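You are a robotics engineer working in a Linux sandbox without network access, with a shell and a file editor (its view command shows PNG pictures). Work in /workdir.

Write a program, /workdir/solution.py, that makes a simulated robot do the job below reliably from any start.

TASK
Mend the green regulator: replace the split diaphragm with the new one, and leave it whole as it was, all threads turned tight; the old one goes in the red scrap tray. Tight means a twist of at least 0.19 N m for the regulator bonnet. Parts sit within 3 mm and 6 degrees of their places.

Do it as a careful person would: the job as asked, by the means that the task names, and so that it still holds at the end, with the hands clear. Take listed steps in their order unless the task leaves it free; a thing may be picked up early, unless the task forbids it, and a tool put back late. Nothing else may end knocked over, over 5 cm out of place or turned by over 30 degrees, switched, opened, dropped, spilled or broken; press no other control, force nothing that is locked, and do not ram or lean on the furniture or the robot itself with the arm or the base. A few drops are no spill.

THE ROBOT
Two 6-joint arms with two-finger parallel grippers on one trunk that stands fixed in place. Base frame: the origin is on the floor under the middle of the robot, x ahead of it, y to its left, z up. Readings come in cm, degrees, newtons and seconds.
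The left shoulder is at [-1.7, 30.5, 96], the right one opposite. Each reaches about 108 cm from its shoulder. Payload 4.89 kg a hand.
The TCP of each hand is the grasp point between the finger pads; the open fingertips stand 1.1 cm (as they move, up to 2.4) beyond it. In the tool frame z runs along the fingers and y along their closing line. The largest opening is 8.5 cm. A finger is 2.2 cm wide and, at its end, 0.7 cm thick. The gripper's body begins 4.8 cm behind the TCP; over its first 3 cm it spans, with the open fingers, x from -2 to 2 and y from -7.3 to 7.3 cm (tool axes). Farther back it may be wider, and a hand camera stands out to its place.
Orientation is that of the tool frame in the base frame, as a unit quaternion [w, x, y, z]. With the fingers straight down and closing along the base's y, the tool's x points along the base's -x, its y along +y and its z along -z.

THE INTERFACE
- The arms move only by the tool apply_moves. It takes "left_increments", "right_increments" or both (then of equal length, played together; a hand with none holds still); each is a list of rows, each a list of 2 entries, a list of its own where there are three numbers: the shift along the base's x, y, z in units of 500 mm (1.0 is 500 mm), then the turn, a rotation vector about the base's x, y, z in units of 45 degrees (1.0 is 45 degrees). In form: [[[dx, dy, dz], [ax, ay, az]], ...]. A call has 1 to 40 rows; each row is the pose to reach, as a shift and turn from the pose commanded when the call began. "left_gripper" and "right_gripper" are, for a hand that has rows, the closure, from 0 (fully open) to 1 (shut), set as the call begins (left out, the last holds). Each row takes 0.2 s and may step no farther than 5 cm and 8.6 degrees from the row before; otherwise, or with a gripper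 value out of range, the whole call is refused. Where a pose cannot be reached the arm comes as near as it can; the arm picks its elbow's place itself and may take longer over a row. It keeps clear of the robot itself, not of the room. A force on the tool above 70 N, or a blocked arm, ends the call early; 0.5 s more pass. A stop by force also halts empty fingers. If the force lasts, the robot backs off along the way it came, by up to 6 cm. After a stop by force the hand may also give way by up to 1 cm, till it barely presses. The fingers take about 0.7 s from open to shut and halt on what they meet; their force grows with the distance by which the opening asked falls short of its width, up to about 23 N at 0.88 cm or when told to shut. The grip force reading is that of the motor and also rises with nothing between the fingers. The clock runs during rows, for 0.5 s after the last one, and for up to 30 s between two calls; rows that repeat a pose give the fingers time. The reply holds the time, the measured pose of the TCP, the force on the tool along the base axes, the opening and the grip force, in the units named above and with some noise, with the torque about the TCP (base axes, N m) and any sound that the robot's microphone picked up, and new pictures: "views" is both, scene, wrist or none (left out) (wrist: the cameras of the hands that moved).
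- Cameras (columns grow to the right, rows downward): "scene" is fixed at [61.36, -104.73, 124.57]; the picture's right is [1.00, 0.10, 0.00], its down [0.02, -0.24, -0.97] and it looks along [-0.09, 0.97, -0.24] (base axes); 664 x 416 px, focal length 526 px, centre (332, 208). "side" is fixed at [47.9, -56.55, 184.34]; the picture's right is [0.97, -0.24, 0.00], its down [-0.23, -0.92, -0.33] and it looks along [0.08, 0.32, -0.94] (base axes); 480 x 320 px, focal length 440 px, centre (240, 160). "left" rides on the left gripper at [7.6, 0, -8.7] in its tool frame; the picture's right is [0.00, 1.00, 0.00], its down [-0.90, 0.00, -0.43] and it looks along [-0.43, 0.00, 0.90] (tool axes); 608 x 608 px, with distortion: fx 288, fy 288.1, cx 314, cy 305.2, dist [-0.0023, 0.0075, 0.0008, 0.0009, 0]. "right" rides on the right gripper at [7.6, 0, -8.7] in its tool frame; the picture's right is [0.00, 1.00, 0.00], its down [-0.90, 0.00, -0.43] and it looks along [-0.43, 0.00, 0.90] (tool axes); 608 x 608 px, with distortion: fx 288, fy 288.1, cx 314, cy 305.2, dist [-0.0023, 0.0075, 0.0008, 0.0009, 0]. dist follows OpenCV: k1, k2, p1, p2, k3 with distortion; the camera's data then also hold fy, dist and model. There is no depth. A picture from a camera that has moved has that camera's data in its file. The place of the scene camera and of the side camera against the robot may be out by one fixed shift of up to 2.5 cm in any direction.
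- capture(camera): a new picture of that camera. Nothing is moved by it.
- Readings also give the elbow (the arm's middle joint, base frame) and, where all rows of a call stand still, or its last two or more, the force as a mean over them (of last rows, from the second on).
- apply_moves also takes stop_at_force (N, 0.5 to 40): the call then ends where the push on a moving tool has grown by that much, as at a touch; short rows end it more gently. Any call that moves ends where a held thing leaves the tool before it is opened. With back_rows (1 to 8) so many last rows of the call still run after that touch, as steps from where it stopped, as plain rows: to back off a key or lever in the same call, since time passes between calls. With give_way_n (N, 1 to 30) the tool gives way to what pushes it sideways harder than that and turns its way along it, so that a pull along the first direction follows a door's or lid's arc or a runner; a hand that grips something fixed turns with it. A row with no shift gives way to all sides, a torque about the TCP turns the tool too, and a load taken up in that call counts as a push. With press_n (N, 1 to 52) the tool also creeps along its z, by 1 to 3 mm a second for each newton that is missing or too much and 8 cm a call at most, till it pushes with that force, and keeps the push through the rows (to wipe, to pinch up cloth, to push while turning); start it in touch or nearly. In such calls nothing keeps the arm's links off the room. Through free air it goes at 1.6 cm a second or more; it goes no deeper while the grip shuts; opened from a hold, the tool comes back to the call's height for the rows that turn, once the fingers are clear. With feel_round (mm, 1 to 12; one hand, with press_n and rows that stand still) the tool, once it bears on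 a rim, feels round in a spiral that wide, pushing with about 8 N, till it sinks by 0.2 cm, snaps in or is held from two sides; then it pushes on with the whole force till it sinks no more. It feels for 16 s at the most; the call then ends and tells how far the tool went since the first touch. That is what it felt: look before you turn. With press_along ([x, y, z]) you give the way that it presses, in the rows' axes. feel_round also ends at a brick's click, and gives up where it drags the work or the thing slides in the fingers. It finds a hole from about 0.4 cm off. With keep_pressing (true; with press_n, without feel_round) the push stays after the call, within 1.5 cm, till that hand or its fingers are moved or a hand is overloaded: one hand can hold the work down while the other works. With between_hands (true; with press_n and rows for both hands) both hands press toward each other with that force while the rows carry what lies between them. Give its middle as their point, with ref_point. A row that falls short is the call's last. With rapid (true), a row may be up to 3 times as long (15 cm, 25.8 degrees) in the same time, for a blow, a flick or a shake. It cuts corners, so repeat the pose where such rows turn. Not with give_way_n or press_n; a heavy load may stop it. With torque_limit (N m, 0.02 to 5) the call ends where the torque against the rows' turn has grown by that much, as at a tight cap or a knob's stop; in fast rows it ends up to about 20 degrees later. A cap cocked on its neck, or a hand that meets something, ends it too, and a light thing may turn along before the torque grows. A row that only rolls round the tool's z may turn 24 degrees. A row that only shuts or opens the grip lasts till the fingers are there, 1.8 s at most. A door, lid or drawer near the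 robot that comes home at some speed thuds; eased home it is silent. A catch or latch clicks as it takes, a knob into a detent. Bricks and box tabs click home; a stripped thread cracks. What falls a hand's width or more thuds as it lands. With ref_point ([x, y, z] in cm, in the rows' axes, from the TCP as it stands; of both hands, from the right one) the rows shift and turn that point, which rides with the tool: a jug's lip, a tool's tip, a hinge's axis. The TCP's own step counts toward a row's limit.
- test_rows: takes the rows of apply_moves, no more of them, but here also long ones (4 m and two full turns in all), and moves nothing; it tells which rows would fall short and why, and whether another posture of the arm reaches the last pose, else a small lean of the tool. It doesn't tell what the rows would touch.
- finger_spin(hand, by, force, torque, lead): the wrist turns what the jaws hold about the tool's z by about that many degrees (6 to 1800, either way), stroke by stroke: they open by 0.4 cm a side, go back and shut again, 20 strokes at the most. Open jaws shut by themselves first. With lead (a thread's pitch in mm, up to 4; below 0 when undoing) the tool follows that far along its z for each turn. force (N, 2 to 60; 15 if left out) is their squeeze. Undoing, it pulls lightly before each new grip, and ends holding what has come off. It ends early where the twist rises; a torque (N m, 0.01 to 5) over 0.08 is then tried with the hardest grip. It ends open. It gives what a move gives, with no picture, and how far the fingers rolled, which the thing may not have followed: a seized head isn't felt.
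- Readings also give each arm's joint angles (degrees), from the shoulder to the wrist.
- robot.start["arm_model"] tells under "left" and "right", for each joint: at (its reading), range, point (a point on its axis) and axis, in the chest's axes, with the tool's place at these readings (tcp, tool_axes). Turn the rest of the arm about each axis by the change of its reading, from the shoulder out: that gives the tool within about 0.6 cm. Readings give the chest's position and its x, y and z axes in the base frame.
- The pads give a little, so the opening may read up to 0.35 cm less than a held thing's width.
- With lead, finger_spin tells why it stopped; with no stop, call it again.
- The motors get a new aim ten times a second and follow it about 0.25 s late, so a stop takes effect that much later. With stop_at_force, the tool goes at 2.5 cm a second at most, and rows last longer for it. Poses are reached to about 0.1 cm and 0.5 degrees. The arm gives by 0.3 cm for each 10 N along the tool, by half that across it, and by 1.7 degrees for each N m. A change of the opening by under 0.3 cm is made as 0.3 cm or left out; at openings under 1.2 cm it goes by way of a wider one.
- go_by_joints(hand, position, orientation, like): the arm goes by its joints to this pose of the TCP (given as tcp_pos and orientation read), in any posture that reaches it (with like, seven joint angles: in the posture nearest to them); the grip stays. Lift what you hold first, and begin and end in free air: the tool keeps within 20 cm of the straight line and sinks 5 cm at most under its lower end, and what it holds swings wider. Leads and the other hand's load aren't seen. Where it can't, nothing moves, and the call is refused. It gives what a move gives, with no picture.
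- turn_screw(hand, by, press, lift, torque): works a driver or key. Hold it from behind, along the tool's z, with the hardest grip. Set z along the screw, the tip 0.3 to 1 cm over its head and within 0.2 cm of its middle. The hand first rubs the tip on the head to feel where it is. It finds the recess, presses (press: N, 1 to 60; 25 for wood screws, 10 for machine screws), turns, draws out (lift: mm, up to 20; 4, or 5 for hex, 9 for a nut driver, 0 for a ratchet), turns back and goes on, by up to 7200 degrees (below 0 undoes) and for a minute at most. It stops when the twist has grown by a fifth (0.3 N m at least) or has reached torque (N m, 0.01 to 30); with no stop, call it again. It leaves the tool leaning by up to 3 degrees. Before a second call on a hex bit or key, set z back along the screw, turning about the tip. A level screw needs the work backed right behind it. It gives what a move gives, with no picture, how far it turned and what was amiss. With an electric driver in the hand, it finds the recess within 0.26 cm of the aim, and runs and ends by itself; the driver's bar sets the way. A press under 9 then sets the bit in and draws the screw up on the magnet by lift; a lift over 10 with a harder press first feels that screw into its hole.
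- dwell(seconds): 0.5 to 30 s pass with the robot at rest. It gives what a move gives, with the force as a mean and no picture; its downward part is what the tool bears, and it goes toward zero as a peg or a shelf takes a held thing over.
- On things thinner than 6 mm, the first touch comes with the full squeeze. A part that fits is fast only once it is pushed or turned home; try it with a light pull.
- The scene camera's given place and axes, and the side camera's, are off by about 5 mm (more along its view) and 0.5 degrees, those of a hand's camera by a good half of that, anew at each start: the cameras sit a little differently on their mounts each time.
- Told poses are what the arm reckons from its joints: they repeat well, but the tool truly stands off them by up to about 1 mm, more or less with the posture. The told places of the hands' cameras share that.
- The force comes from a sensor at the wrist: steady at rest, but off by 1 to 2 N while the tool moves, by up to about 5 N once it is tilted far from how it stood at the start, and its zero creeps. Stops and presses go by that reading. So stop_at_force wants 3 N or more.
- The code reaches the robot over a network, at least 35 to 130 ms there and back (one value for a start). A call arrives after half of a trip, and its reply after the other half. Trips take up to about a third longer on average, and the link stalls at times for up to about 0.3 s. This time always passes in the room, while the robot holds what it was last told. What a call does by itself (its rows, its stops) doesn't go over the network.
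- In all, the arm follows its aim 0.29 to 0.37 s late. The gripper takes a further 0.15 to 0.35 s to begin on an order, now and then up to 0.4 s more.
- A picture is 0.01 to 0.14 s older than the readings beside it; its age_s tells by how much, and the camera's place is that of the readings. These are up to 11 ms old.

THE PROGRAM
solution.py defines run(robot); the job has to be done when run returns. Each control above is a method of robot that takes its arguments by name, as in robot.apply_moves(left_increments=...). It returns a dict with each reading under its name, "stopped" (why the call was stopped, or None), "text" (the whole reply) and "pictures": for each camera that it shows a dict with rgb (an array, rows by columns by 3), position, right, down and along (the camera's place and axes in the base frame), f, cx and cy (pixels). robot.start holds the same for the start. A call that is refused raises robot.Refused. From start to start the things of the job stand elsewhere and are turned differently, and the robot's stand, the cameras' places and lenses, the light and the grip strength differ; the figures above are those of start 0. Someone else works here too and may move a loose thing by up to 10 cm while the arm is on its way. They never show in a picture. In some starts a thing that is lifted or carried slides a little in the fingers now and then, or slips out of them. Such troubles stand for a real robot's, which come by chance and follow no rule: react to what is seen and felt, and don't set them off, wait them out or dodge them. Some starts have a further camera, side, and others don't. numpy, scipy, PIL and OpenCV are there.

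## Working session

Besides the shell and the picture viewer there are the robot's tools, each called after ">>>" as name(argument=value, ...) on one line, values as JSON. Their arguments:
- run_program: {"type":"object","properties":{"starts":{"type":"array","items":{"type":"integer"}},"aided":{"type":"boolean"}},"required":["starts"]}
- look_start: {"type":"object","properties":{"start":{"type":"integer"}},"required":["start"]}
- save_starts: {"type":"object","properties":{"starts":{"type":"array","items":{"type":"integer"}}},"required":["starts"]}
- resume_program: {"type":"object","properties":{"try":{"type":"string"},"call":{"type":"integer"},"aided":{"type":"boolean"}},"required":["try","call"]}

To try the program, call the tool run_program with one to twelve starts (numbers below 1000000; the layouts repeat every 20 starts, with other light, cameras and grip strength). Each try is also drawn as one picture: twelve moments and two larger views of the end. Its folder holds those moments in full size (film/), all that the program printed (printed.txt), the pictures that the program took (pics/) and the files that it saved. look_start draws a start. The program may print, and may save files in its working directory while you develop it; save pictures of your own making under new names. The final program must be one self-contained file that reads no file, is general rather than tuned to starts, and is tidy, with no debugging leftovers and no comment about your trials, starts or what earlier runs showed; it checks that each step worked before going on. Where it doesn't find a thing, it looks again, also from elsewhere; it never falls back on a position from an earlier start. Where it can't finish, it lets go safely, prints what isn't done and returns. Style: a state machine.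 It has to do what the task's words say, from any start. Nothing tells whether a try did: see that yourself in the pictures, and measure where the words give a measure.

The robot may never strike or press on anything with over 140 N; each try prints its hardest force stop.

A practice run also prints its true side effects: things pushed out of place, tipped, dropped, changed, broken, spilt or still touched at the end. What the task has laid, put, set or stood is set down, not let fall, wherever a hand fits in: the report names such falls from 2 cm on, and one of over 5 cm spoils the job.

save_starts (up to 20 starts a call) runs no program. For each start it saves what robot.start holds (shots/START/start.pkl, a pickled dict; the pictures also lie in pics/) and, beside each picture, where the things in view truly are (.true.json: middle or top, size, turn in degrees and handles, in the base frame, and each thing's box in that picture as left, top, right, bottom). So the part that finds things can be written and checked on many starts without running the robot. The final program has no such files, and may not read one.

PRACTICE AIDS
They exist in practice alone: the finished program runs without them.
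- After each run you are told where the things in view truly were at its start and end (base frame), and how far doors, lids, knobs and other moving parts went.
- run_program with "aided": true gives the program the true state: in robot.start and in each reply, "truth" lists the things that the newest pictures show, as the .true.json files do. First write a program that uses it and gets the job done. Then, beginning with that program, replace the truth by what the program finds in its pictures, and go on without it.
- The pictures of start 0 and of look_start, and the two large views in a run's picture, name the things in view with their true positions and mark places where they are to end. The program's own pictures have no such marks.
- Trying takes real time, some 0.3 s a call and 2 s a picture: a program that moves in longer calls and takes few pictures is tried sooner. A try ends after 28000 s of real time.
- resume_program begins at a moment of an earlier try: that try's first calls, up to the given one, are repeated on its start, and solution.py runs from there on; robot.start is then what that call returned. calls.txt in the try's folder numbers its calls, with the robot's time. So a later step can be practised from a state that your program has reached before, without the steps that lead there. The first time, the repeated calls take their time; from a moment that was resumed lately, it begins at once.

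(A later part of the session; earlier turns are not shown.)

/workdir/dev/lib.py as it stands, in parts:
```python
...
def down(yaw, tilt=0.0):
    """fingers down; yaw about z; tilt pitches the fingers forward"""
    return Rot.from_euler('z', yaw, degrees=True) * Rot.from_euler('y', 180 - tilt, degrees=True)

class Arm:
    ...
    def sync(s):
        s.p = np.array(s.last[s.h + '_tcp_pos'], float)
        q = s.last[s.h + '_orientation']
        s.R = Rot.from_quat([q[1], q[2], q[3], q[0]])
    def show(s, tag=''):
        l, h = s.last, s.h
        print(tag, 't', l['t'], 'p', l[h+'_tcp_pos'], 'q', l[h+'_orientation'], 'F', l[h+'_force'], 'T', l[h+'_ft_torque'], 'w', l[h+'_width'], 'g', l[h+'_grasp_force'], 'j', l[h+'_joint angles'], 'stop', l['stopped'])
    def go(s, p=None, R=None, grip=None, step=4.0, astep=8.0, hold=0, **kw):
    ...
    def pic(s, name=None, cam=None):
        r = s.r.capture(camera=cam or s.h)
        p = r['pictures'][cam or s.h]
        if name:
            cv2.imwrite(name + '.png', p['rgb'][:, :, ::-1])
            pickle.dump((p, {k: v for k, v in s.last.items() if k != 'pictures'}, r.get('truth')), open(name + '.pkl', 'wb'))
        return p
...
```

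>>> run_program(starts=[0], aided=true)

```text
start 0: the program ran to its end; ended at 98 s after 32 calls; force stops 0; side effects: none; picture: runs/003_start0/film.png
truly, at the start (base frame, cm): new diaphragm middle [48.9, -16.0, 91.2], turned -149.0 degrees; regulator bonnet middle [63.5, -21.4, 101.5], turned -45.0 degrees; red scrap tray top [74.0, -37.9, 90.4], turned -66.0 degrees; regulator leaflet middle [74.8, -9.0, 103.3], turned -45.0 degrees
truly, at the end (base frame, cm): new diaphragm middle [48.9, -16.0, 91.2], turned -149.0 degrees; regulator bonnet middle [63.5, -21.4, 101.6], turned -60.0 degrees; red scrap tray top [74.0, -37.9, 90.4], turned -66.0 degrees; regulator leaflet middle [74.8, -9.0, 103.3], turned -45.0 degrees; red scrap tray middle [74.0, -37.9, 91.5], turned -66.0 degrees
0, -17.0] stop None
above 1.00 t 38.6 p [41.57, -7.94, 93.17] q [0.0, -0.383, 0.924, 0.0] F [0.1, 0.0, 0.1] T [-0.01, 0.02, -0.01] w 0.0 g 18.6 j [28.0, 5.7, 0.0, 116.5, 122.2, 90.0, -17.0] stop None
touch 1.00 t 40.8 p [41.51, -7.98, 92.38] q [0.0, -0.383, 0.924, 0.0] F [0.2, -0.2, 0.7] T [0.04, 0.04, 0.0] w 0.0 g 19.0 j [27.9, 6.3, 0.0, 117.3, 123.5, 90.0, -17.0] stop stopped in row 8 (right hand): the force on the tool changed by as much as was asked; the commanded pose now lies on the row's line, as far along as the tool got
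   dwell t 42.0 p [41.51, -7.98, 92.38] q [0.0, -0.383, 0.924, 0.0] F [0.3, -0.2, 0.3] T [0.03, 0.06, 0.0] w 0.0 g 18.8 j [27.9, 6.3, 0.0, 117.3, 123.6, 90.0, -17.0] stop None
 t 47.4 p [63.5, -21.48, 104.39] q [0.002, -0.383, 0.924, 0.0] F [0.0, 0.1, 0.6] T [-0.02, 0.0, 0.02] w 5.98 g 0.1 j [6.9, 15.3, 0.0, 87.1, 102.6, 89.9, -38.0] stop None
grip t 50.1 p [63.44, -21.42, 104.4] q [0.002, -0.383, 0.924, 0.001] F [-1.5, 1.8, 1.2] T [0.02, 0.03, 0.03] w 4.0 g 22.3 j [7.0, 15.3, 0.0, 87.1, 102.5, 89.8, -38.0] stop None
t: 98.0
left_tcp_pos: [38.56, 4.13, 119.63]
left_orientation: [0.0, 0.001, 1.0, 0.0]
left_force: [-0.5, 0.6, 0.1]
left_mean force: [-0.37, 0.55, 0.05]
left_ft_torque: [-0.09, -0.05, 0.01]
left_width: 8.53
left_grasp_force: 0.1
left_joint angles: [33.7, -1.0, 0.0, 83.2, 82.2, 90.0, 33.7]
left_elbow: [5.0, 41.81, 138.51]
right_tcp_pos: [63.48, -21.35, 104.62]
right_orientation: [0.003, -0.378, 0.926, -0.001]
right_force: [0.0, -0.2, 0.5]
right_mean force: [0.01, -0.08, 0.47]
right_ft_torque: [0.03, -0.02, 0.01]
right_width: 6.05
right_grasp_force: 0.1
right_joint angles: [7.0, 15.2, 0.0, 87.0, 102.5, 89.9, -37.4]
right_elbow: [16.9, -39.92, 137.0]
chest position: [-0.03, 0.0, 95.99]
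chest axes: [[1.0, 0.0, 0.0], [0.0, 1.0, 0.0], [0.0, 0.0, 1.0]]
fingers rolled: -360.0
strokes: 5
[{'name': 'new diaphragm', 'centre': [48.9, -16.0, 91.2], 'size': [6.3, 6.1, 2.4], 'yaw': -149.0, 'tilt': 0, 'foot_top_z': [90.0, 92.4]}, {'name': 'regulator bonnet', 'centre': [63.5, -21.4, 101.6], 'size': [8.3, 8.3, 5.2], 'yaw': -60.0, 'tilt': 0, 'foot_top_z': [99.0, 104.2]}, {'name': 'red scrap tray', 'top': [74.0, -37.9, 90.4], 'size': [13.0, 11.0], 'yaw': -66.0}, {'name': 'regulator leaflet', 'centre': [74.8, -9.0, 103.3], 'size': [42.0, 19.3, 26.5], 'yaw': -45.0, 'tilt': 0, 'foot_top_z': [90.0, 116.5]}, {'name': 'red scrap tray', 'centre': [74.0, -37.9, 91.5], 'size': [14.0, 12.0, 3.0], 'yaw': -66.0, 'tilt': 0, 'foot_top_z': [90.0, 93.0]}]
```

```bash
cd /workdir/runs/003_start0; cut -c1-150 printed.txt | head -24; tail -8 calls.txt; cat > /workdir/dev/sheet.py <<'E'
import sys,cv2,numpy as np,os
# sheet.py dir ncols name[:x,y,w] ...
d=sys.argv[1]; n=int(sys.argv[2]); ims=[]
S=int(os.environ.get('S',608))
for a in sys.argv[3:]:
    nm,*c=a.split(':')
    im=cv2.imread(os.path.join(d,nm if nm.endswith('png') else nm+'.png'))
    if im is None: im=np.zeros((S,S,3),np.uint8)
    elif c:
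        x,y,w=map(int,c[0].split(','))
        im=cv2.warpAffine(im,np.float32([[S/w,0,S/2-x*S/w],[0,S/w,S/2-y*S/w]]),(S,S),flags=cv2.INTER_CUBIC)
    else:
        k=S/max(im.shape[:2]); im=cv2.warpAffine(im,np.float32([[k,0,0],[0,k,0]]),(S,S))
    cv2.putText(im,nm[-30:],(5,22),0,0.7,(0,255,255),2); ims.append(im)
while len(ims)%n: ims.append(np.zeros((S,S,3),np.uint8))
cv2.imwrite('/workdir/dev/a.png',np.vstack([np.hstack(ims[i:i+n]) for i in range(0,len(ims),n)]))
E
python3 /workdir/dev/sheet.py . 3 g0 g1 g2s:395,230,160
```

```text
above 0.00 t 5.1 p [41.55, -7.96, 93.21] q [0.0, -0.383, 0.924, 0.0] F [0.1, 0.2, 0.4] T [-0.02, 0.02, 0.01] w 8.53 g 0.1 j [28.0, 5.6, 0.0, 116.5, 12
touch 0.00 t 9.3 p [41.57, -7.98, 91.09] q [0.0, -0.383, 0.924, 0.0] F [0.4, 0.3, 1.0] T [-0.02, 0.04, 0.01] w 8.53 g 0.1 j [27.9, 7.5, 0.0, 118.2, 12
   dwell t 10.4 p [41.57, -7.98, 91.09] q [0.0, -0.383, 0.924, 0.0] F [0.2, 0.1, 1.1] T [-0.01, 0.03, 0.01] w 8.53 g 0.1 j [27.9, 7.5, 0.0, 118.2, 125
above 0.30 t 12.2 p [41.6, -7.98, 93.16] q [0.0, -0.383, 0.924, 0.0] F [0.0, 0.3, -0.2] T [-0.04, 0.0, 0.0] w 5.9 g 0.0 j [27.9, 5.7, 0.0, 116.5, 122.
touch 0.30 t 15.0 p [41.62, -7.96, 91.89] q [0.0, -0.383, 0.924, 0.0] F [0.7, 0.3, 1.0] T [-0.03, 0.1, 0.02] w 5.9 g 0.1 j [27.9, 6.8, 0.0, 117.5, 124
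   dwell t 16.2 p [41.62, -7.96, 91.9] q [0.0, -0.383, 0.924, 0.0] F [0.7, 0.3, 0.4] T [-0.03, 0.09, 0.01] w 5.9 g 0.0 j [27.9, 6.8, 0.0, 117.5, 124.3
above 0.50 t 17.9 p [41.53, -7.95, 93.22] q [0.0, -0.383, 0.924, 0.0] F [-0.1, 0.2, -0.1] T [-0.02, -0.01, 0.01] w 4.25 g 0.1 j [28.0, 5.6, 0.0, 116.5
touch 0.50 t 20.3 p [41.58, -7.95, 92.21] q [0.0, -0.383, 0.924, 0.0] F [0.0, 0.2, 0.8] T [-0.04, 0.02, 0.01] w 4.25 g 0.1 j [28.0, 6.5, 0.0, 117.3, 1
   dwell t 21.5 p [41.58, -7.95, 92.21] q [0.0, -0.383, 0.924, 0.0] F [-0.1, 0.4, 0.2] T [-0.07, -0.01, 0.0] w 4.25 g 0.1 j [28.0, 6.5, 0.0, 117.3, 12
above 0.65 t 23.2 p [41.55, -7.96, 93.2] q [0.0, -0.383, 0.924, 0.0] F [0.2, 0.0, 0.2] T [0.0, 0.02, 0.0] w 2.92 g 0.1 j [28.0, 5.7, 0.0, 116.5, 122.2
touch 0.65 t 25.5 p [41.59, -7.94, 92.34] q [0.0, -0.383, 0.924, 0.0] F [-0.1, 0.1, 0.7] T [-0.01, 0.0, 0.01] w 2.92 g 0.0 j [28.0, 6.4, 0.0, 117.2, 1
   dwell t 26.6 p [41.59, -7.94, 92.34] q [0.0, -0.383, 0.924, 0.0] F [0.0, 0.1, 0.5] T [-0.03, 0.0, 0.01] w 2.92 g 0.1 j [28.0, 6.4, 0.0, 117.2, 123.
above 0.80 t 28.4 p [41.58, -7.97, 93.2] q [0.0, -0.383, 0.924, 0.0] F [-0.1, -0.2, 0.4] T [0.03, -0.01, -0.02] w 1.73 g 0.0 j [28.0, 5.7, 0.0, 116.5,
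touch 0.80 t 30.7 p [41.59, -7.95, 92.42] q [0.0, -0.383, 0.924, 0.0] F [0.1, 0.1, 0.8] T [-0.03, 0.01, 0.03] w 1.73 g 0.1 j [28.0, 6.4, 0.0, 117.1, 1
   dwell t 31.9 p [41.59, -7.95, 92.42] q [0.0, -0.383, 0.924, 0.0] F [0.3, 0.2, 0.5] T [-0.03, 0.03, 0.01] w 1.73 g 0.2 j [28.0, 6.4, 0.0, 117.1, 123
above 0.90 t 33.6 p [41.53, -7.97, 93.17] q [0.0, -0.383, 0.924, 0.0] F [0.6, 0.3, -0.1] T [-0.04, 0.09, -0.01] w 0.86 g 0.1 j [28.0, 5.7, 0.0, 116.6,
touch 0.90 t 35.8 p [41.59, -7.93, 92.41] q [0.0, -0.383, 0.924, 0.0] F [0.0, 0.6, 1.1] T [-0.09, 0.02, 0.01] w 0.86 g 0.1 j [28.0, 6.4, 0.0, 117.1, 1
   dwell t 36.9 p [41.59, -7.93, 92.41] q [0.0, -0.383, 0.924, 0.0] F [0.1, 0.7, 0.5] T [-0.1, 0.03, 0.0] w 0.86 g 0.0 j [28.0, 6.3, 0.0, 117.1, 123.5
above 1.00 t 38.6 p [41.57, -7.94, 93.17] q [0.0, -0.383, 0.924, 0.0] F [0.1, 0.0, 0.1] T [-0.01, 0.02, -0.01] w 0.0 g 18.6 j [28.0, 5.7, 0.0, 116.5, 
touch 1.00 t 40.8 p [41.51, -7.98, 92.38] q [0.0, -0.383, 0.924, 0.0] F [0.2, -0.2, 0.7] T [0.04, 0.04, 0.0] w 0.0 g 19.0 j [27.9, 6.3, 0.0, 117.3, 12
   dwell t 42.0 p [41.51, -7.98, 92.38] q [0.0, -0.383, 0.924, 0.0] F [0.3, -0.2, 0.3] T [0.03, 0.06, 0.0] w 0.0 g 18.8 j [27.9, 6.3, 0.0, 117.3, 123.
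 t 47.4 p [63.5, -21.48, 104.39] q [0.002, -0.383, 0.924, 0.0] F [0.0, 0.1, 0.6] T [-0.02, 0.0, 0.02] w 5.98 g 0.1 j [6.9, 15.3, 0.0, 87.1, 102.6, 89.
grip t 50.1 p [63.44, -21.42, 104.4] q [0.002, -0.383, 0.924, 0.001] F [-1.5, 1.8, 1.2] T [0.02, 0.03, 0.03] w 4.0 g 22.3 j [7.0, 15.3, 0.0, 87.1, 102
t: 98.0
25 47.4 s apply_moves
26 47.4 s capture
27 47.5 s capture
28 50.1 s apply_moves
29 50.1 s capture
30 98.0 s finger_spin
31 98.1 s capture
32 98.2 s capture
```

View /workdir/dev/a.png

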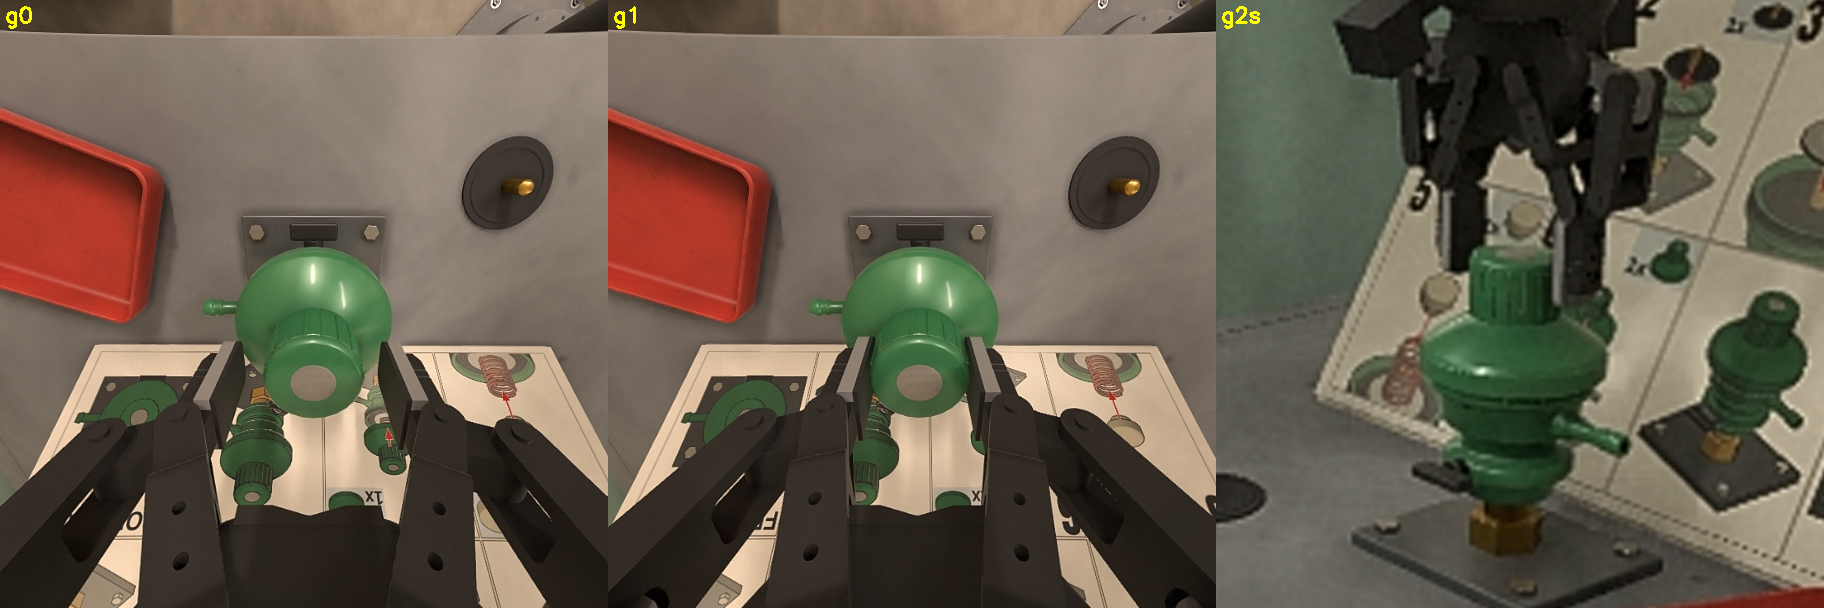

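```bash
cd /workdir; cat dev/lib.py > solution.py; cat >> solution.py <<'E'

def tr(r):
    for t in r.get('truth') or []:
        if 'leaflet' not in t['name'] and 'tray' not in t['name']: print('     ', t)
def run(robot):
    a = Arm(robot, 'right')
    v = np.array([1, 1, 0]) / 2**.5; u = np.array([1, -1, 0]) / 2**.5
    b = np.array([63.5, -21.4, 0]); Z = np.array([0, 0, 1.])
    R = down(45)
    for i in range(8):
        a.last = robot.finger_spin(hand='right', by=-360, force=30, lead=-1.5); a.sync(); a.show('spin')
        print(a.last['text'].split('chest axes')[1])
        tr(robot.capture(camera='scene'))
        if a.last['right_width'] < 4.2: break
    a.pic('u0'); a.pic('u0s', 'scene')
    a.go(a.p + 2 * Z, step=0.3); a.show('up'); a.pic('u1s', 'scene')
    a.go(a.p + 5 * Z, step=1); a.show('up'); a.pic('u2s', 'scene'); a.pic('u2')
    tr(robot.capture(camera='scene'))
    q = b - 25 * u - 4 * v
    a.go(q + 112 * Z, R); a.show(); a.pic('u3')
    a.go(q + 96.3 * Z, R); a.show()
    a.go(q + 94 * Z, R, stop_at_force=4, step=0.15); a.show('set')
    a.go(grip=0.3, hold=3); a.go(a.p + 17 * Z); a.pic('u4')
    a.go(b + 112 * Z); a.pic('v0'); a.pic('v0s', 'scene'); tr(robot.capture(camera='scene')); tr(robot.capture(camera='right'))
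    a.go(b + 106 * Z); a.pic('v1')
    a.go(b + 106 * Z + 3 * v, down(45)); a.pic('v2')
E
```

```text
(no output)
```

>>> resume_program(try="runs/003_start0", call=32, aided=true)

```text
start 0: the program ran to its end; ended at 493 s after 38 calls; force stops 0; side effects: none; picture: runs/004_start0/film.png
truly, at the start (base frame, cm): new diaphragm middle [48.9, -16.0, 91.2], turned -149.0 degrees; regulator bonnet middle [63.5, -21.4, 101.5], turned -45.0 degrees; red scrap tray top [74.0, -37.9, 90.4], turned -66.0 degrees; regulator leaflet middle [74.8, -9.0, 103.3], turned -45.0 degrees
truly, at the end (base frame, cm): new diaphragm middle [48.9, -16.0, 91.2], turned -149.0 degrees; regulator bonnet middle [63.5, -21.4, 101.9], turned 80.0 degrees; red scrap tray top [74.0, -37.9, 90.4], turned -66.0 degrees; regulator leaflet middle [74.8, -9.0, 103.3], turned -45.0 degrees; red scrap tray middle [74.0, -37.9, 91.5], turned -66.0 degrees
90.0, 92.4]}
      {'name': 'regulator bonnet', 'centre': [63.5, -21.4, 102.0], 'size': [8.3, 8.3, 5.2], 'yaw': 85.0, 'tilt': 0, 'foot_top_z': [99.4, 104.6]}
spin t 470.5 p [63.32, -21.49, 106.93] q [0.007, 0.503, 0.864, 0.008] F [0.0, -0.9, -0.4] T [0.1, 0.03, 0.01] w 0.0 g 17.4 j [6.9, 13.9, 0.0, 85.4, 100.5, 89.7, 67.3] stop the grip shut on nothing
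: [[1.0, 0.0, 0.0], [0.0, 1.0, 0.0], [0.0, 0.0, 1.0]]
fingers rolled: -106.0
strokes: 3
stopped: the grip shut on nothing
      {'name': 'new diaphragm', 'centre': [48.9, -16.0, 91.2], 'size': [6.3, 6.1, 2.4], 'yaw': -149.0, 'tilt': 0, 'foot_top_z': [90.0, 92.4]}
      {'name': 'regulator bonnet', 'centre': [63.5, -21.4, 101.9], 'size': [8.3, 8.3, 5.2], 'yaw': 80.0, 'tilt': 0, 'foot_top_z': [99.3, 104.5]}
up t 472.9 p [63.33, -21.48, 108.96] q [0.007, 0.503, 0.864, 0.008] F [0.6, -0.7, -0.4] T [0.1, 0.09, 0.0] w 0.0 g 17.5 j [6.9, 13.5, 0.0, 82.9, 97.6, 89.7, 67.3] stop None
up t 474.7 p [63.32, -21.47, 113.95] q [0.007, 0.503, 0.864, 0.008] F [0.1, -0.6, -0.2] T [0.08, 0.02, -0.01] w 0.0 g 17.2 j [6.9, 13.1, 0.0, 76.1, 90.4, 89.7, 67.3] stop None
      {'name': 'new diaphragm', 'centre': [48.9, -16.0, 91.2], 'size': [6.3, 6.1, 2.4], 'yaw': -149.0, 'tilt': 0, 'foot_top_z': [90.0, 92.4]}
      {'name': 'regulator bonnet', 'centre': [63.5, -21.4, 101.9], 'size': [8.3, 8.3, 5.2], 'yaw': 80.0, 'tilt': 0, 'foot_top_z': [99.3, 104.5]}
 t 478.5 p [43.0, -6.56, 112.05] q [-0.002, -0.384, 0.923, -0.001] F [0.3, -0.8, -0.6] T [0.1, 0.05, 0.0] w 0.0 g 17.6 j [28.6, 0.6, 0.0, 92.7, 93.1, 90.1, -16.5] stop None
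 t 480.1 p [42.94, -6.55, 96.33] q [-0.003, -0.383, 0.924, 0.0] F [0.3, 0.0, -0.1] T [-0.02, 0.04, 0.01] w 0.0 g 17.6 j [28.7, 6.2, 0.0, 110.6, 116.5, 90.0, -16.4] stop None
set t 484.0 p [42.96, -6.53, 94.01] q [-0.002, -0.383, 0.924, -0.001] F [0.4, -0.7, -0.2] T [0.09, 0.05, 0.0] w 0.0 g 17.4 j [28.7, 7.8, 0.0, 112.7, 120.2, 90.0, -16.4] stop None
      {'name': 'new diaphragm', 'centre': [48.9, -16.0, 91.2], 'size': [6.3, 6.1, 2.4], 'yaw': -149.0, 'tilt': 0, 'foot_top_z': [90.0, 92.4]}
      {'name': 'regulator bonnet', 'centre': [63.5, -21.4, 101.9], 'size': [8.3, 8.3, 5.2], 'yaw': 80.0, 'tilt': 0, 'foot_top_z': [99.3, 104.5]}
      {'name': 'new diaphragm', 'centre': [48.9, -16.0, 91.2], 'size': [6.3, 6.1, 2.4], 'yaw': -149.0, 'tilt': 0, 'foot_top_z': [90.0, 92.4]}
      {'name': 'regulator bonnet', 'centre': [63.5, -21.4, 101.9], 'size': [8.3, 8.3, 5.2], 'yaw': 80.0, 'tilt': 0, 'foot_top_z': [99.3, 104.5]}
```

```bash
cd /workdir/runs/004_start0; cut -c1-220 printed.txt | grep -v diaph | head -60; cat calls.txt | tail -42
```

```text
spin t 138.0 p [63.52, -21.37, 104.76] q [0.006, -0.375, 0.927, 0.006] F [0.1, 0.3, 0.1] T [-0.05, 0.02, 0.01] w 5.83 g 0.0 j [6.7, 15.0, 0.0, 87.0, 102.5, 89.1, -37.4] stop None
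: [[1.0, 0.0, 0.0], [0.0, 1.0, 0.0], [0.0, 0.0, 1.0]]
fingers rolled: -360.0
strokes: 4
      {'name': 'regulator bonnet', 'centre': [63.5, -21.4, 101.8], 'size': [8.3, 8.3, 5.2], 'yaw': -61.0, 'tilt': 0, 'foot_top_z': [99.2, 104.4]}
spin t 178.4 p [63.49, -21.41, 104.89] q [0.007, -0.373, 0.928, 0.008] F [0.0, 0.1, 0.0] T [-0.04, 0.0, 0.01] w 5.83 g 0.0 j [6.6, 14.8, 0.0, 87.1, 102.4, 88.9, -37.3] stop None
: [[1.0, 0.0, 0.0], [0.0, 1.0, 0.0], [0.0, 0.0, 1.0]]
fingers rolled: -360.0
strokes: 4
      {'name': 'regulator bonnet', 'centre': [63.5, -21.4, 101.9], 'size': [8.3, 8.3, 5.2], 'yaw': -61.0, 'tilt': 0, 'foot_top_z': [99.3, 104.5]}
spin t 241.0 p [63.36, -21.45, 105.39] q [0.012, -0.374, 0.927, 0.007] F [0.6, 0.0, 0.0] T [-0.01, 0.09, 0.01] w 5.87 g 0.2 j [6.6, 14.2, 0.0, 87.3, 102.6, 88.9, -37.4] stop None
: [[1.0, 0.0, 0.0], [0.0, 1.0, 0.0], [0.0, 0.0, 1.0]]
fingers rolled: -360.0
strokes: 7
      {'name': 'regulator bonnet', 'centre': [63.5, -21.4, 102.0], 'size': [8.3, 8.3, 5.2], 'yaw': -119.0, 'tilt': 0, 'foot_top_z': [99.4, 104.6]}
spin t 309.6 p [63.43, -21.34, 105.69] q [0.006, 0.002, 1.0, 0.006] F [0.6, -0.7, 0.1] T [0.08, 0.07, 0.0] w 5.98 g 0.1 j [6.9, 14.5, 0.0, 86.4, 101.6, 89.4, 7.0] stop None
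: [[1.0, 0.0, 0.0], [0.0, 1.0, 0.0], [0.0, 0.0, 1.0]]
fingers rolled: -316.0
strokes: 7
      {'name': 'regulator bonnet', 'centre': [63.5, -21.3, 101.9], 'size': [8.3, 8.3, 5.2], 'yaw': -27.0, 'tilt': 0, 'foot_top_z': [99.3, 104.5]}
spin t 361.2 p [63.51, -21.4, 105.98] q [0.008, 0.003, 1.0, 0.006] F [0.1, 0.2, 0.3] T [-0.05, 0.01, 0.0] w 6.05 g 0.1 j [6.8, 14.4, 0.0, 86.1, 101.6, 89.4, 7.2] stop None
: [[1.0, 0.0, 0.0], [0.0, 1.0, 0.0], [0.0, 0.0, 1.0]]
fingers rolled: -360.0
strokes: 6
      {'name': 'regulator bonnet', 'centre': [63.5, -21.4, 102.0], 'size': [8.3, 8.3, 5.2], 'yaw': -76.0, 'tilt': 0, 'foot_top_z': [99.4, 104.6]}
spin t 440.0 p [63.41, -21.47, 106.36] q [-0.003, 0.87, 0.492, 0.012] F [0.6, -0.3, -0.4] T [0.02, 0.09, 0.01] w 5.83 g 0.2 j [6.6, 14.1, 0.0, 86.0, 101.2, 89.2, 127.6] stop None
: [[1.0, 0.0, 0.0], [0.0, 1.0, 0.0], [0.0, 0.0, 1.0]]
fingers rolled: -359.0
strokes: 7
      {'name': 'regulator bonnet', 'centre': [63.5, -21.4, 102.0], 'size': [8.3, 8.3, 5.2], 'yaw': 85.0, 'tilt': 0, 'foot_top_z': [99.4, 104.6]}
spin t 470.5 p [63.32, -21.49, 106.93] q [0.007, 0.503, 0.864, 0.008] F [0.0, -0.9, -0.4] T [0.1, 0.03, 0.01] w 0.0 g 17.4 j [6.9, 13.9, 0.0, 85.4, 100.5, 89.7, 67.3] stop the grip shut on nothing
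: [[1.0, 0.0, 0.0], [0.0, 1.0, 0.0], [0.0, 0.0, 1.0]]
fingers rolled: -106.0
strokes: 3
stopped: the grip shut on nothing
      {'name': 'regulator bonnet', 'centre': [63.5, -21.4, 101.9], 'size': [8.3, 8.3, 5.2], 'yaw': 80.0, 'tilt': 0, 'foot_top_z': [99.3, 104.5]}
up t 472.9 p [63.33, -21.48, 108.96] q [0.007, 0.503, 0.864, 0.008] F [0.6, -0.7, -0.4] T [0.1, 0.09, 0.0] w 0.0 g 17.5 j [6.9, 13.5, 0.0, 82.9, 97.6, 89.7, 67.3] stop None
up t 474.7 p [63.32, -21.47, 113.95] q [0.007, 0.503, 0.864, 0.008] F [0.1, -0.6, -0.2] T [0.08, 0.02, -0.01] w 0.0 g 17.2 j [6.9, 13.1, 0.0, 76.1, 90.4, 89.7, 67.3] stop None
      {'name': 'regulator bonnet', 'centre': [63.5, -21.4, 101.9], 'size': [8.3, 8.3, 5.2], 'yaw': 80.0, 'tilt': 0, 'foot_top_z': [99.3, 104.5]}
 t 478.5 p [43.0, -6.56, 112.05] q [-0.002, -0.384, 0.923, -0.001] F [0.3, -0.8, -0.6] T [0.1, 0.05, 0.0] w 0.0 g 17.6 j [28.6, 0.6, 0.0, 92.7, 93.1, 90.1, -16.5] stop None
 t 480.1 p [42.94, -6.55, 96.33] q [-0.003, -0.383, 0.924, 0.0] F [0.3, 0.0, -0.1] T [-0.02, 0.04, 0.01] w 0.0 g 17.6 j [28.7, 6.2, 0.0, 110.6, 116.5, 90.0, -16.4] stop None
set t 484.0 p [42.96, -6.53, 94.01] q [-0.002, -0.383, 0.924, -0.001] F [0.4, -0.7, -0.2] T [0.09, 0.05, 0.0] w 0.0 g 17.4 j [28.7, 7.8, 0.0, 112.7, 120.2, 90.0, -16.4] stop None
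      {'name': 'regulator bonnet', 'centre': [63.5, -21.4, 101.9], 'size': [8.3, 8.3, 5.2], 'yaw': 80.0, 'tilt': 0, 'foot_top_z': [99.3, 104.5]}
      {'name': 'regulator bonnet', 'centre': [63.5, -21.4, 101.9], 'size': [8.3, 8.3, 5.2], 'yaw': 80.0, 'tilt': 0, 'foot_top_z': [99.3, 104.5]}
29 50.1 s capture
30 98.0 s finger_spin
31 98.1 s capture
32 98.2 s capture
33 138.0 s finger_spin
34 138.1 s capture
35 178.4 s finger_spin
36 178.4 s capture
37 241.0 s finger_spin
38 241.0 s capture
39 309.6 s finger_spin
40 309.6 s capture
41 361.2 s finger_spin
42 361.2 s capture
43 440.0 s finger_spin
44 440.1 s capture
45 470.5 s finger_spin
46 470.6 s capture
47 470.6 s capture
48 470.7 s capture
49 472.9 s apply_moves
50 473.0 s capture
51 474.7 s apply_moves
52 474.8 s capture
53 474.9 s capture
54 474.9 s capture
55 478.5 s apply_moves
56 478.5 s capture
57 480.1 s apply_moves
58 484.0 s apply_moves
59 486.4 s apply_moves
60 488.1 s apply_moves
61 488.1 s capture
62 490.3 s apply_moves
63 490.4 s capture
64 490.4 s capture
65 490.5 s capture
66 490.6 s capture
67 491.8 s apply_moves
68 491.8 s capture
69 492.8 s apply_moves
70 492.8 s capture
```

View /workdir/runs/004_start0/film.png

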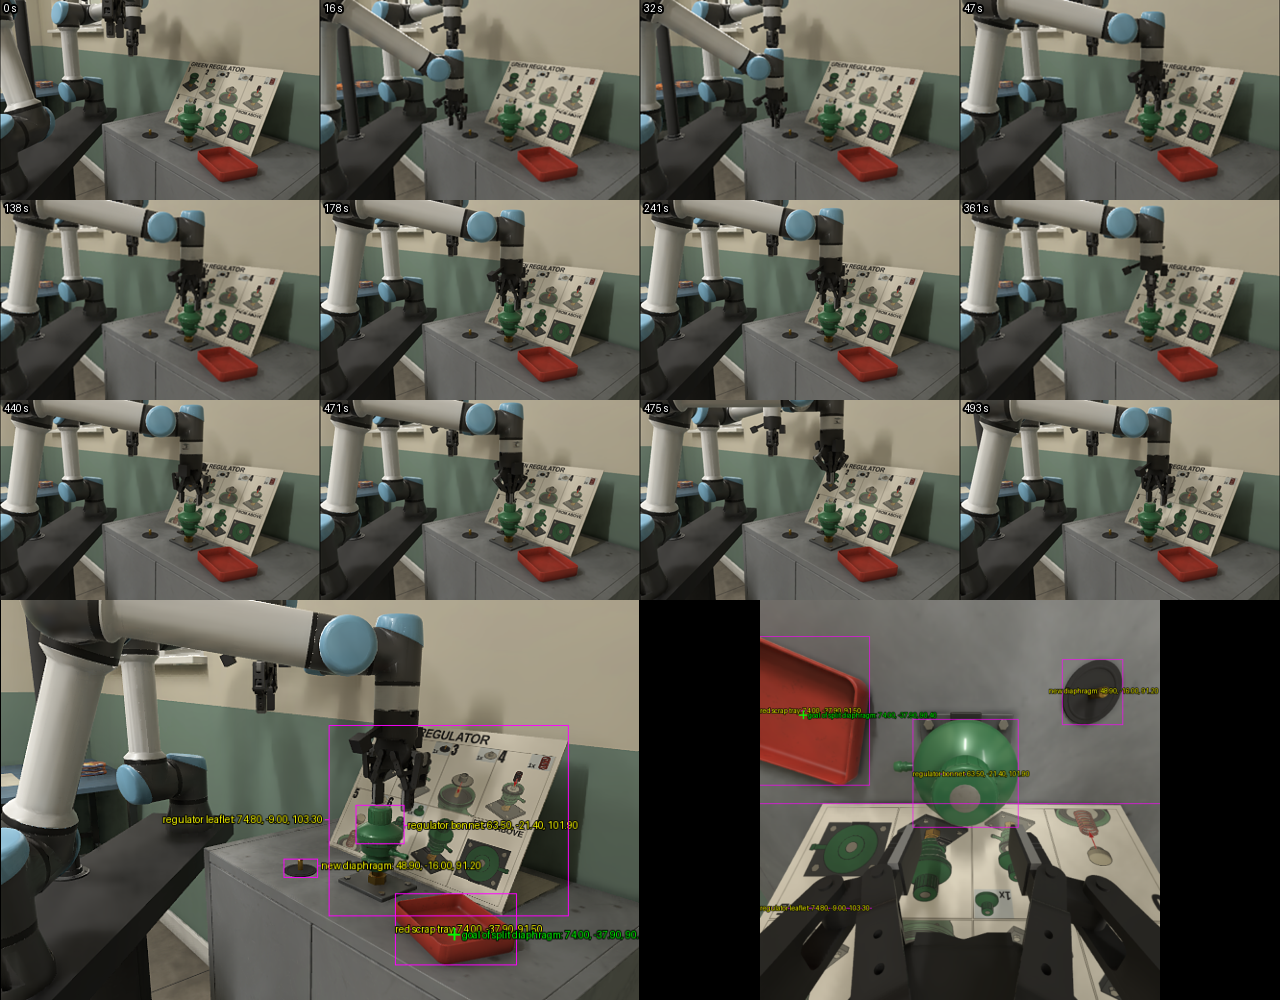

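```bash
cd /workdir; cat >> dev/lib.py <<'E'

def tr(r):
    for t in r.get('truth') or []:
        if 'leaflet' not in t['name'] and 'tray' not in t['name']: print('     ', t['name'], t['centre'], t['size'], 'yaw', t['yaw'], 'tilt', t['tilt'], t['foot_top_z'])
V = np.array([1, 1, 0]) / 2**.5; U = np.array([1, -1, 0]) / 2**.5; Z = np.array([0, 0, 1.])
def roll(a, deg, lead=0.0, step=20, **kw):
    """deg>0: counter-clockwise from above (undo)"""
    n = int(np.ceil(abs(deg) / step))
    rows = [[[0, 0, lead * deg / 360 * (i + 1) / n / 50], [0, 0, deg * (i + 1) / n / 45]] for i in range(n)]
    a.last = a.r.apply_moves(**{a.h + '_increments': rows}, **kw)
    a.p = a.p + Z * lead * deg / 360
    a.R = Rot.from_euler('z', deg, degrees=True) * a.R
    if a.last['stopped'] or 'press_n' in kw: a.sync()
    return a.last
E
cat dev/lib.py > solution.py; cat >> solution.py <<'E'

def run(robot):
    a = Arm(robot, 'right')
    b = np.array([63.5, -21.4, 0])
    a.go(b + 104.3 * Z, down(45), grip=0.35, hold=3)
    roll(a, -90); a.show('wound')
    for i in range(10):
        a.go(grip=1.0, hold=5); a.show('grip')
        if i == 0:
            for k in range(6):
                roll(a, 3, 0.15); a.show('  r')
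            roll(a, 162, 0.15, step=8)
        else:
            roll(a, 180, 0.15, step=8)
        a.show('rolled')
        p = a.p.copy()
        a.go(p + 0.25 * Z, hold=3); a.show('pull')
        tr(robot.capture(camera='scene'))
        if abs(a.last['right_force'][2]) < 3:
            a.go(p + 0.6 * Z, hold=3); a.show('pull2')
            tr(robot.capture(camera='scene'))
            if abs(a.last['right_force'][2]) < 3: break
        a.go(p, hold=1)
        a.go(grip=0.35, hold=4)
        roll(a, -180, step=8)
    a.pic('u0'); a.pic('u0s', 'scene')
    a.go(a.p + 2 * Z, step=0.3); a.show('up'); a.pic('u1s', 'scene')
    a.go(a.p + 5 * Z, step=1); a.show('up'); a.pic('u2s', 'scene'); a.pic('u2')
    tr(robot.capture(camera='scene'))
    q = b - 25 * U - 4 * V; R = down(45)
    a.go(q + 112 * Z, R); a.show(); a.pic('u3')
    a.go(q + 96.3 * Z, R); a.show()
    a.go(q + 94 * Z, R, stop_at_force=4, step=0.15); a.show('set')
    a.go(grip=0.3, hold=3); a.go(a.p + 17 * Z); a.pic('u4')
    a.go(b + 112 * Z); a.pic('v0'); a.pic('v0s', 'scene'); tr(robot.capture(camera='scene')); tr(robot.capture(camera='right'))
    a.go(b + 106 * Z); a.pic('v1')
    a.go(b + 106 * Z + 3 * V, down(45)); a.pic('v2')
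E
```

```text
(no output)
```

>>> resume_program(try="runs/003_start0", call=27, aided=true)

```text
start 0: the program ran to its end; ended at 195 s after 80 calls; force stops 0; side effects: none; picture: runs/005_start0/film.png
truly, at the start (base frame, cm): new diaphragm middle [48.9, -16.0, 91.2], turned -149.0 degrees; regulator bonnet middle [63.5, -21.4, 101.5], turned -45.0 degrees; red scrap tray top [74.0, -37.9, 90.4], turned -66.0 degrees; regulator leaflet middle [74.8, -9.0, 103.3], turned -45.0 degrees
truly, at the end (base frame, cm): new diaphragm middle [48.9, -16.0, 91.2], turned -149.0 degrees; pressure plate middle [63.5, -21.4, 99.7], turned -45.0 degrees; range spring middle [63.5, -21.4, 100.9], turned -45.0 degrees; spring button middle [63.5, -21.4, 102.6], turned -45.0 degrees; regulator bonnet middle [43.1, -6.5, 92.6], turned 28.0 degrees; split diaphragm middle [63.5, -21.4, 100.0], turned -45.0 degrees; red scrap tray top [74.0, -37.9, 90.4], turned -66.0 degrees; regulator leaflet middle [74.8, -9.0, 103.3], turned -45.0 degrees; red scrap tray middle [74.0, -37.9, 91.5], turned -66.0 degrees
14.7, 0.0, 83.3, 98.1, 90.1, -127.6] stop None
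up t 179.1 p [63.5, -21.38, 112.44] q [0.0, 0.923, -0.385, 0.001] F [-0.2, -0.1, -1.1] T [0.0, -0.03, 0.0] w 3.96 g 22.7 j [7.1, 14.1, 0.0, 76.7, 90.9, 90.1, -127.6] stop None
      new diaphragm [48.9, -16.0, 91.2] [6.3, 6.1, 2.4] yaw -149.0 tilt 0 [90.0, 92.4]
      pressure plate [63.5, -21.4, 99.7] [4.4, 4.4, 1.4] yaw -45.0 tilt 0 [99.0, 100.4]
      range spring [63.5, -21.4, 100.9] [2.5, 2.4, 3.3] yaw -45.0 tilt 0 [99.2, 102.5]
      spring button [63.5, -21.4, 102.6] [2.7, 2.6, 1.6] yaw -45.0 tilt 0 [101.8, 103.4]
      regulator bonnet [63.5, -21.4, 109.6] [8.3, 8.3, 5.2] yaw 118.0 tilt 0 [107.0, 112.2]
      split diaphragm [63.5, -21.4, 100.0] [6.3, 6.1, 2.4] yaw -45.0 tilt 0 [98.8, 101.2]
 t 182.5 p [43.07, -6.57, 111.96] q [-0.004, -0.377, 0.926, 0.001] F [3.4, -2.8, -2.0] T [0.16, 0.2, -0.06] w 3.96 g 22.9 j [28.5, 0.7, 0.0, 92.6, 92.8, 89.8, -15.9] stop None
 t 184.1 p [43.06, -6.53, 96.35] q [-0.003, -0.38, 0.925, -0.002] F [0.1, -0.2, -0.6] T [0.02, 0.0, 0.02] w 3.96 g 22.8 j [28.7, 6.3, 0.0, 110.5, 116.4, 90.2, -16.0] stop None
set t 186.0 p [43.08, -6.5, 95.82] q [-0.003, -0.38, 0.925, -0.001] F [0.3, -0.1, 1.0] T [0.04, 0.05, -0.01] w 3.96 g 22.8 j [28.7, 6.7, 0.0, 110.8, 117.2, 90.2, -16.0] stop stopped in row 7 (right hand): the force on the tool changed by as much as was asked; the commanded pose now lies on the row's line, as far along as the tool got
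      new diaphragm [48.9, -16.0, 91.2] [6.3, 6.1, 2.4] yaw -149.0 tilt 0 [90.0, 92.4]
      pressure plate [63.5, -21.4, 99.7] [4.4, 4.4, 1.4] yaw -45.0 tilt 0 [99.0, 100.4]
      range spring [63.5, -21.4, 100.9] [2.5, 2.4, 3.3] yaw -45.0 tilt 0 [99.2, 102.5]
      spring button [63.5, -21.4, 102.6] [2.7, 2.6, 1.6] yaw -45.0 tilt 0 [101.8, 103.4]
      regulator bonnet [43.1, -6.5, 92.6] [8.3, 8.3, 5.2] yaw 28.0 tilt 0 [90.0, 95.2]
      split diaphragm [63.5, -21.4, 100.0] [6.3, 6.1, 2.4] yaw -45.0 tilt 0 [98.8, 101.2]
      new diaphragm [48.9, -16.0, 91.2] [6.3, 6.1, 2.4] yaw -149.0 tilt 0 [90.0, 92.4]
      pressure plate [63.5, -21.4, 99.7] [4.4, 4.4, 1.4] yaw -45.0 tilt 0 [99.0, 100.4]
      range spring [63.5, -21.4, 100.9] [2.5, 2.4, 3.3] yaw -45.0 tilt 0 [99.2, 102.5]
      spring button [63.5, -21.4, 102.6] [2.7, 2.6, 1.6] yaw -45.0 tilt 0 [101.8, 103.4]
      regulator bonnet [43.1, -6.5, 92.6] [8.3, 8.3, 5.2] yaw 28.0 tilt 0 [90.0, 95.2]
      split diaphragm [63.5, -21.4, 100.0] [6.3, 6.1, 2.4] yaw -45.0 tilt 0 [98.8, 101.2]
```

```bash
cd /workdir/runs/005_start0; cut -c1-200 printed.txt | grep -v "new diaph" | sed 's/ j \[.*\]//'; python3 /workdir/dev/sheet.py . 3 u1s:395,230,160 u2s:395,230,160 v0s:395,230,160 v0 v1 v2
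```

```text
wound t 50.8 p [63.48, -21.38, 104.3] q [-0.001, 0.386, 0.923, 0.002] F [0.2, -0.1, 0.2] T [0.02, 0.03, 0.01] w 5.54 g 0.1 stop None
grip t 53.3 p [63.48, -21.38, 104.3] q [-0.002, 0.386, 0.923, 0.002] F [-3.4, -0.7, 0.6] T [0.02, 0.02, 0.03] w 4.0 g 22.4 stop None
  r t 54.2 p [63.53, -21.42, 104.31] q [-0.003, 0.364, 0.931, 0.001] F [-2.4, -1.7, 0.9] T [-0.01, 0.07, -0.18] w 4.0 g 22.6 stop None
  r t 55.1 p [63.51, -21.4, 104.31] q [-0.003, 0.339, 0.941, 0.0] F [-0.8, -2.7, 0.6] T [0.0, 0.03, -0.11] w 3.96 g 23.0 stop None
  r t 56.1 p [63.46, -21.37, 104.31] q [-0.002, 0.314, 0.949, 0.001] F [-3.3, -0.8, 0.5] T [0.0, 0.1, -0.21] w 3.96 g 21.9 stop None
  r t 57.0 p [63.51, -21.4, 104.32] q [-0.003, 0.291, 0.957, 0.0] F [-2.4, -1.3, 0.6] T [-0.02, 0.08, -0.22] w 3.96 g 21.5 stop None
  r t 57.9 p [63.52, -21.41, 104.32] q [-0.003, 0.265, 0.964, 0.001] F [0.4, 0.1, 0.3] T [0.0, 0.07, -0.33] w 3.96 g 21.0 stop None
  r t 58.8 p [63.53, -21.41, 104.32] q [-0.003, 0.243, 0.97, 0.001] F [0.6, 0.4, 0.4] T [-0.03, 0.06, -0.34] w 3.96 g 20.9 stop None
rolled t 63.8 p [63.46, -21.33, 104.38] q [0.001, 0.924, -0.383, 0.002] F [-3.7, -0.6, 0.7] T [0.0, -0.07, -0.04] w 3.96 g 21.1 stop None
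pull t 65.3 p [63.46, -21.33, 104.39] q [0.001, 0.924, -0.382, 0.002] F [-3.0, -0.4, -3.6] T [0.03, -0.11, -0.04] w 3.96 g 20.9 stop None
      regulator bonnet [63.5, -21.4, 101.6] [8.3, 8.3, 5.2] yaw 118.0 tilt 0 [99.0, 104.2]
grip t 76.7 p [63.49, -21.4, 104.35] q [-0.002, 0.385, 0.923, 0.0] F [-1.2, -1.3, 0.4] T [-0.01, 0.02, 0.01] w 3.96 g 22.6 stop None
rolled t 82.0 p [63.46, -21.37, 104.45] q [0.001, 0.923, -0.384, 0.002] F [-3.3, -0.6, 0.4] T [0.0, 0.01, -0.05] w 3.96 g 22.6 stop None
pull t 83.5 p [63.46, -21.37, 104.45] q [0.001, 0.923, -0.384, 0.002] F [-2.8, -0.4, -4.3] T [-0.01, -0.06, -0.04] w 3.96 g 22.7 stop None
      regulator bonnet [63.5, -21.4, 101.6] [8.3, 8.3, 5.2] yaw -62.0 tilt 0 [99.0, 104.2]
grip t 94.5 p [63.51, -21.39, 104.46] q [-0.001, 0.384, 0.923, -0.001] F [0.1, -0.1, 0.7] T [0.01, 0.0, -0.03] w 3.96 g 22.9 stop None
rolled t 99.8 p [63.49, -21.38, 104.53] q [-0.001, 0.922, -0.386, 0.001] F [0.1, -0.1, 0.1] T [0.01, 0.0, -0.03] w 3.96 g 22.9 stop None
pull t 101.3 p [63.49, -21.37, 104.53] q [0.0, 0.922, -0.386, 0.001] F [-0.3, -0.1, -5.7] T [0.03, -0.02, -0.03] w 3.96 g 22.8 stop None
      regulator bonnet [63.5, -21.4, 101.7] [8.3, 8.3, 5.2] yaw 118.0 tilt 0 [99.1, 104.3]
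grip t 112.5 p [63.5, -21.38, 104.53] q [-0.002, 0.386, 0.923, 0.0] F [-0.5, -0.5, 0.5] T [0.03, -0.05, 0.0] w 3.96 g 22.4 stop None
rolled t 117.8 p [63.46, -21.37, 104.59] q [0.0, 0.923, -0.384, 0.002] F [-3.5, -0.9, 0.1] T [0.04, -0.04, -0.03] w 3.96 g 22.2 stop None
pull t 119.3 p [63.46, -21.37, 104.59] q [0.0, 0.924, -0.382, 0.002] F [-2.8, -0.7, -3.8] T [0.04, -0.06, -0.03] w 3.96 g 22.4 stop None
      regulator bonnet [63.5, -21.4, 101.8] [8.3, 8.3, 5.2] yaw -61.0 tilt 0 [99.2, 104.4]
grip t 130.5 p [63.48, -21.38, 104.64] q [-0.003, 0.385, 0.923, -0.001] F [0.1, -0.4, 2.7] T [0.02, 0.06, 0.02] w 3.96 g 22.3 stop None
rolled t 135.8 p [63.48, -21.36, 104.74] q [0.0, 0.922, -0.387, 0.003] F [-0.1, 0.2, 0.0] T [-0.03, -0.03, -0.04] w 3.96 g 22.7 stop None
pull t 137.3 p [63.48, -21.36, 104.74] q [0.0, 0.922, -0.387, 0.003] F [-0.7, 0.3, -6.0] T [-0.01, -0.06, 0.0] w 3.96 g 23.5 stop None
      regulator bonnet [63.5, -21.4, 101.9] [8.3, 8.3, 5.2] yaw 118.0 tilt 0 [99.3, 104.5]
grip t 148.5 p [63.5, -21.38, 104.73] q [-0.002, 0.385, 0.923, 0.001] F [-0.3, -0.3, -0.1] T [0.02, -0.03, 0.0] w 3.96 g 22.8 stop None
rolled t 153.8 p [63.48, -21.36, 104.77] q [0.001, 0.923, -0.385, 0.002] F [-3.8, -1.0, 0.1] T [0.04, -0.06, -0.06] w 3.96 g 22.5 stop None
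pull t 155.4 p [63.48, -21.36, 104.77] q [0.001, 0.924, -0.384, 0.002] F [-3.0, -1.0, -4.1] T [0.07, -0.06, -0.05] w 3.96 g 22.8 stop None
      regulator bonnet [63.5, -21.4, 101.9] [8.3, 8.3, 5.2] yaw -61.0 tilt 0 [99.3, 104.5]
grip t 166.5 p [63.53, -21.39, 104.81] q [-0.001, 0.384, 0.924, 0.0] F [0.2, 0.1, 0.1] T [-0.02, 0.01, -0.01] w 3.96 g 23.1 stop None
rolled t 171.8 p [63.52, -21.36, 104.81] q [0.0, 0.923, -0.385, 0.001] F [0.4, -0.1, 0.3] T [0.01, 0.04, 0.0] w 3.96 g 23.1 stop None
pull t 173.4 p [63.49, -21.38, 105.05] q [0.0, 0.923, -0.385, 0.001] F [0.3, 0.1, -1.6] T [-0.01, 0.03, 0.01] w 3.96 g 22.9 stop None
      regulator bonnet [63.5, -21.4, 102.2] [8.3, 8.3, 5.2] yaw 118.0 tilt 0 [99.6, 104.8]
pull2 t 175.0 p [63.48, -21.36, 105.43] q [0.0, 0.923, -0.385, 0.001] F [-0.1, -0.2, -1.4] T [0.01, -0.01, 0.01] w 3.96 g 22.7 stop None
      regulator bonnet [63.5, -21.4, 102.6] [8.3, 8.3, 5.2] yaw 118.0 tilt 0 [100.0, 105.2]
up t 177.3 p [63.53, -21.38, 107.46] q [0.0, 0.923, -0.385, 0.001] F [-0.1, 0.1, -1.2] T [-0.02, -0.01, -0.01] w 3.96 g 22.9 stop None
up t 179.1 p [63.5, -21.38, 112.44] q [0.0, 0.923, -0.385, 0.001] F [-0.2, -0.1, -1.1] T [0.0, -0.03, 0.0] w 3.96 g 22.7 stop None
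      pressure plate [63.5, -21.4, 99.7] [4.4, 4.4, 1.4] yaw -45.0 tilt 0 [99.0, 100.4]
      range spring [63.5, -21.4, 100.9] [2.5, 2.4, 3.3] yaw -45.0 tilt 0 [99.2, 102.5]
      spring button [63.5, -21.4, 102.6] [2.7, 2.6, 1.6] yaw -45.0 tilt 0 [101.8, 103.4]
      regulator bonnet [63.5, -21.4, 109.6] [8.3, 8.3, 5.2] yaw 118.0 tilt 0 [107.0, 112.2]
      split diaphragm [63.5, -21.4, 100.0] [6.3, 6.1, 2.4] yaw -45.0 tilt 0 [98.8, 101.2]
 t 182.5 p [43.07, -6.57, 111.96] q [-0.004, -0.377, 0.926, 0.001] F [3.4, -2.8, -2.0] T [0.16, 0.2, -0.06] w 3.96 g 22.9 stop None
 t 184.1 p [43.06, -6.53, 96.35] q [-0.003, -0.38, 0.925, -0.002] F [0.1, -0.2, -0.6] T [0.02, 0.0, 0.02] w 3.96 g 22.8 stop None
set t 186.0 p [43.08, -6.5, 95.82] q [-0.003, -0.38, 0.925, -0.001] F [0.3, -0.1, 1.0] T [0.04, 0.05, -0.01] w 3.96 g 22.8 stop stopped in row 7 (right ha
      pressure plate [63.5, -21.4, 99.7] [4.4, 4.4, 1.4] yaw -45.0 tilt 0 [99.0, 100.4]
      range spring [63.5, -21.4, 100.9] [2.5, 2.4, 3.3] yaw -45.0 tilt 0 [99.2, 102.5]
      spring button [63.5, -21.4, 102.6] [2.7, 2.6, 1.6] yaw -45.0 tilt 0 [101.8, 103.4]
      regulator bonnet [43.1, -6.5, 92.6] [8.3, 8.3, 5.2] yaw 28.0 tilt 0 [90.0, 95.2]
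      split diaphragm [63.5, -21.4, 100.0] [6.3, 6.1, 2.4] yaw -45.0 tilt 0 [98.8, 101.2]
      pressure plate [63.5, -21.4, 99.7] [4.4, 4.4, 1.4] yaw -45.0 tilt 0 [99.0, 100.4]
      range spring [63.5, -21.4, 100.9] [2.5, 2.4, 3.3] yaw -45.0 tilt 0 [99.2, 102.5]
      spring button [63.5, -21.4, 102.6] [2.7, 2.6, 1.6] yaw -45.0 tilt 0 [101.8, 103.4]
      regulator bonnet [43.1, -6.5, 92.6] [8.3, 8.3, 5.2] yaw 28.0 tilt 0 [90.0, 95.2]
      split diaphragm [63.5, -21.4, 100.0] [6.3, 6.1, 2.4] yaw -45.0 tilt 0 [98.8, 101.2]
```

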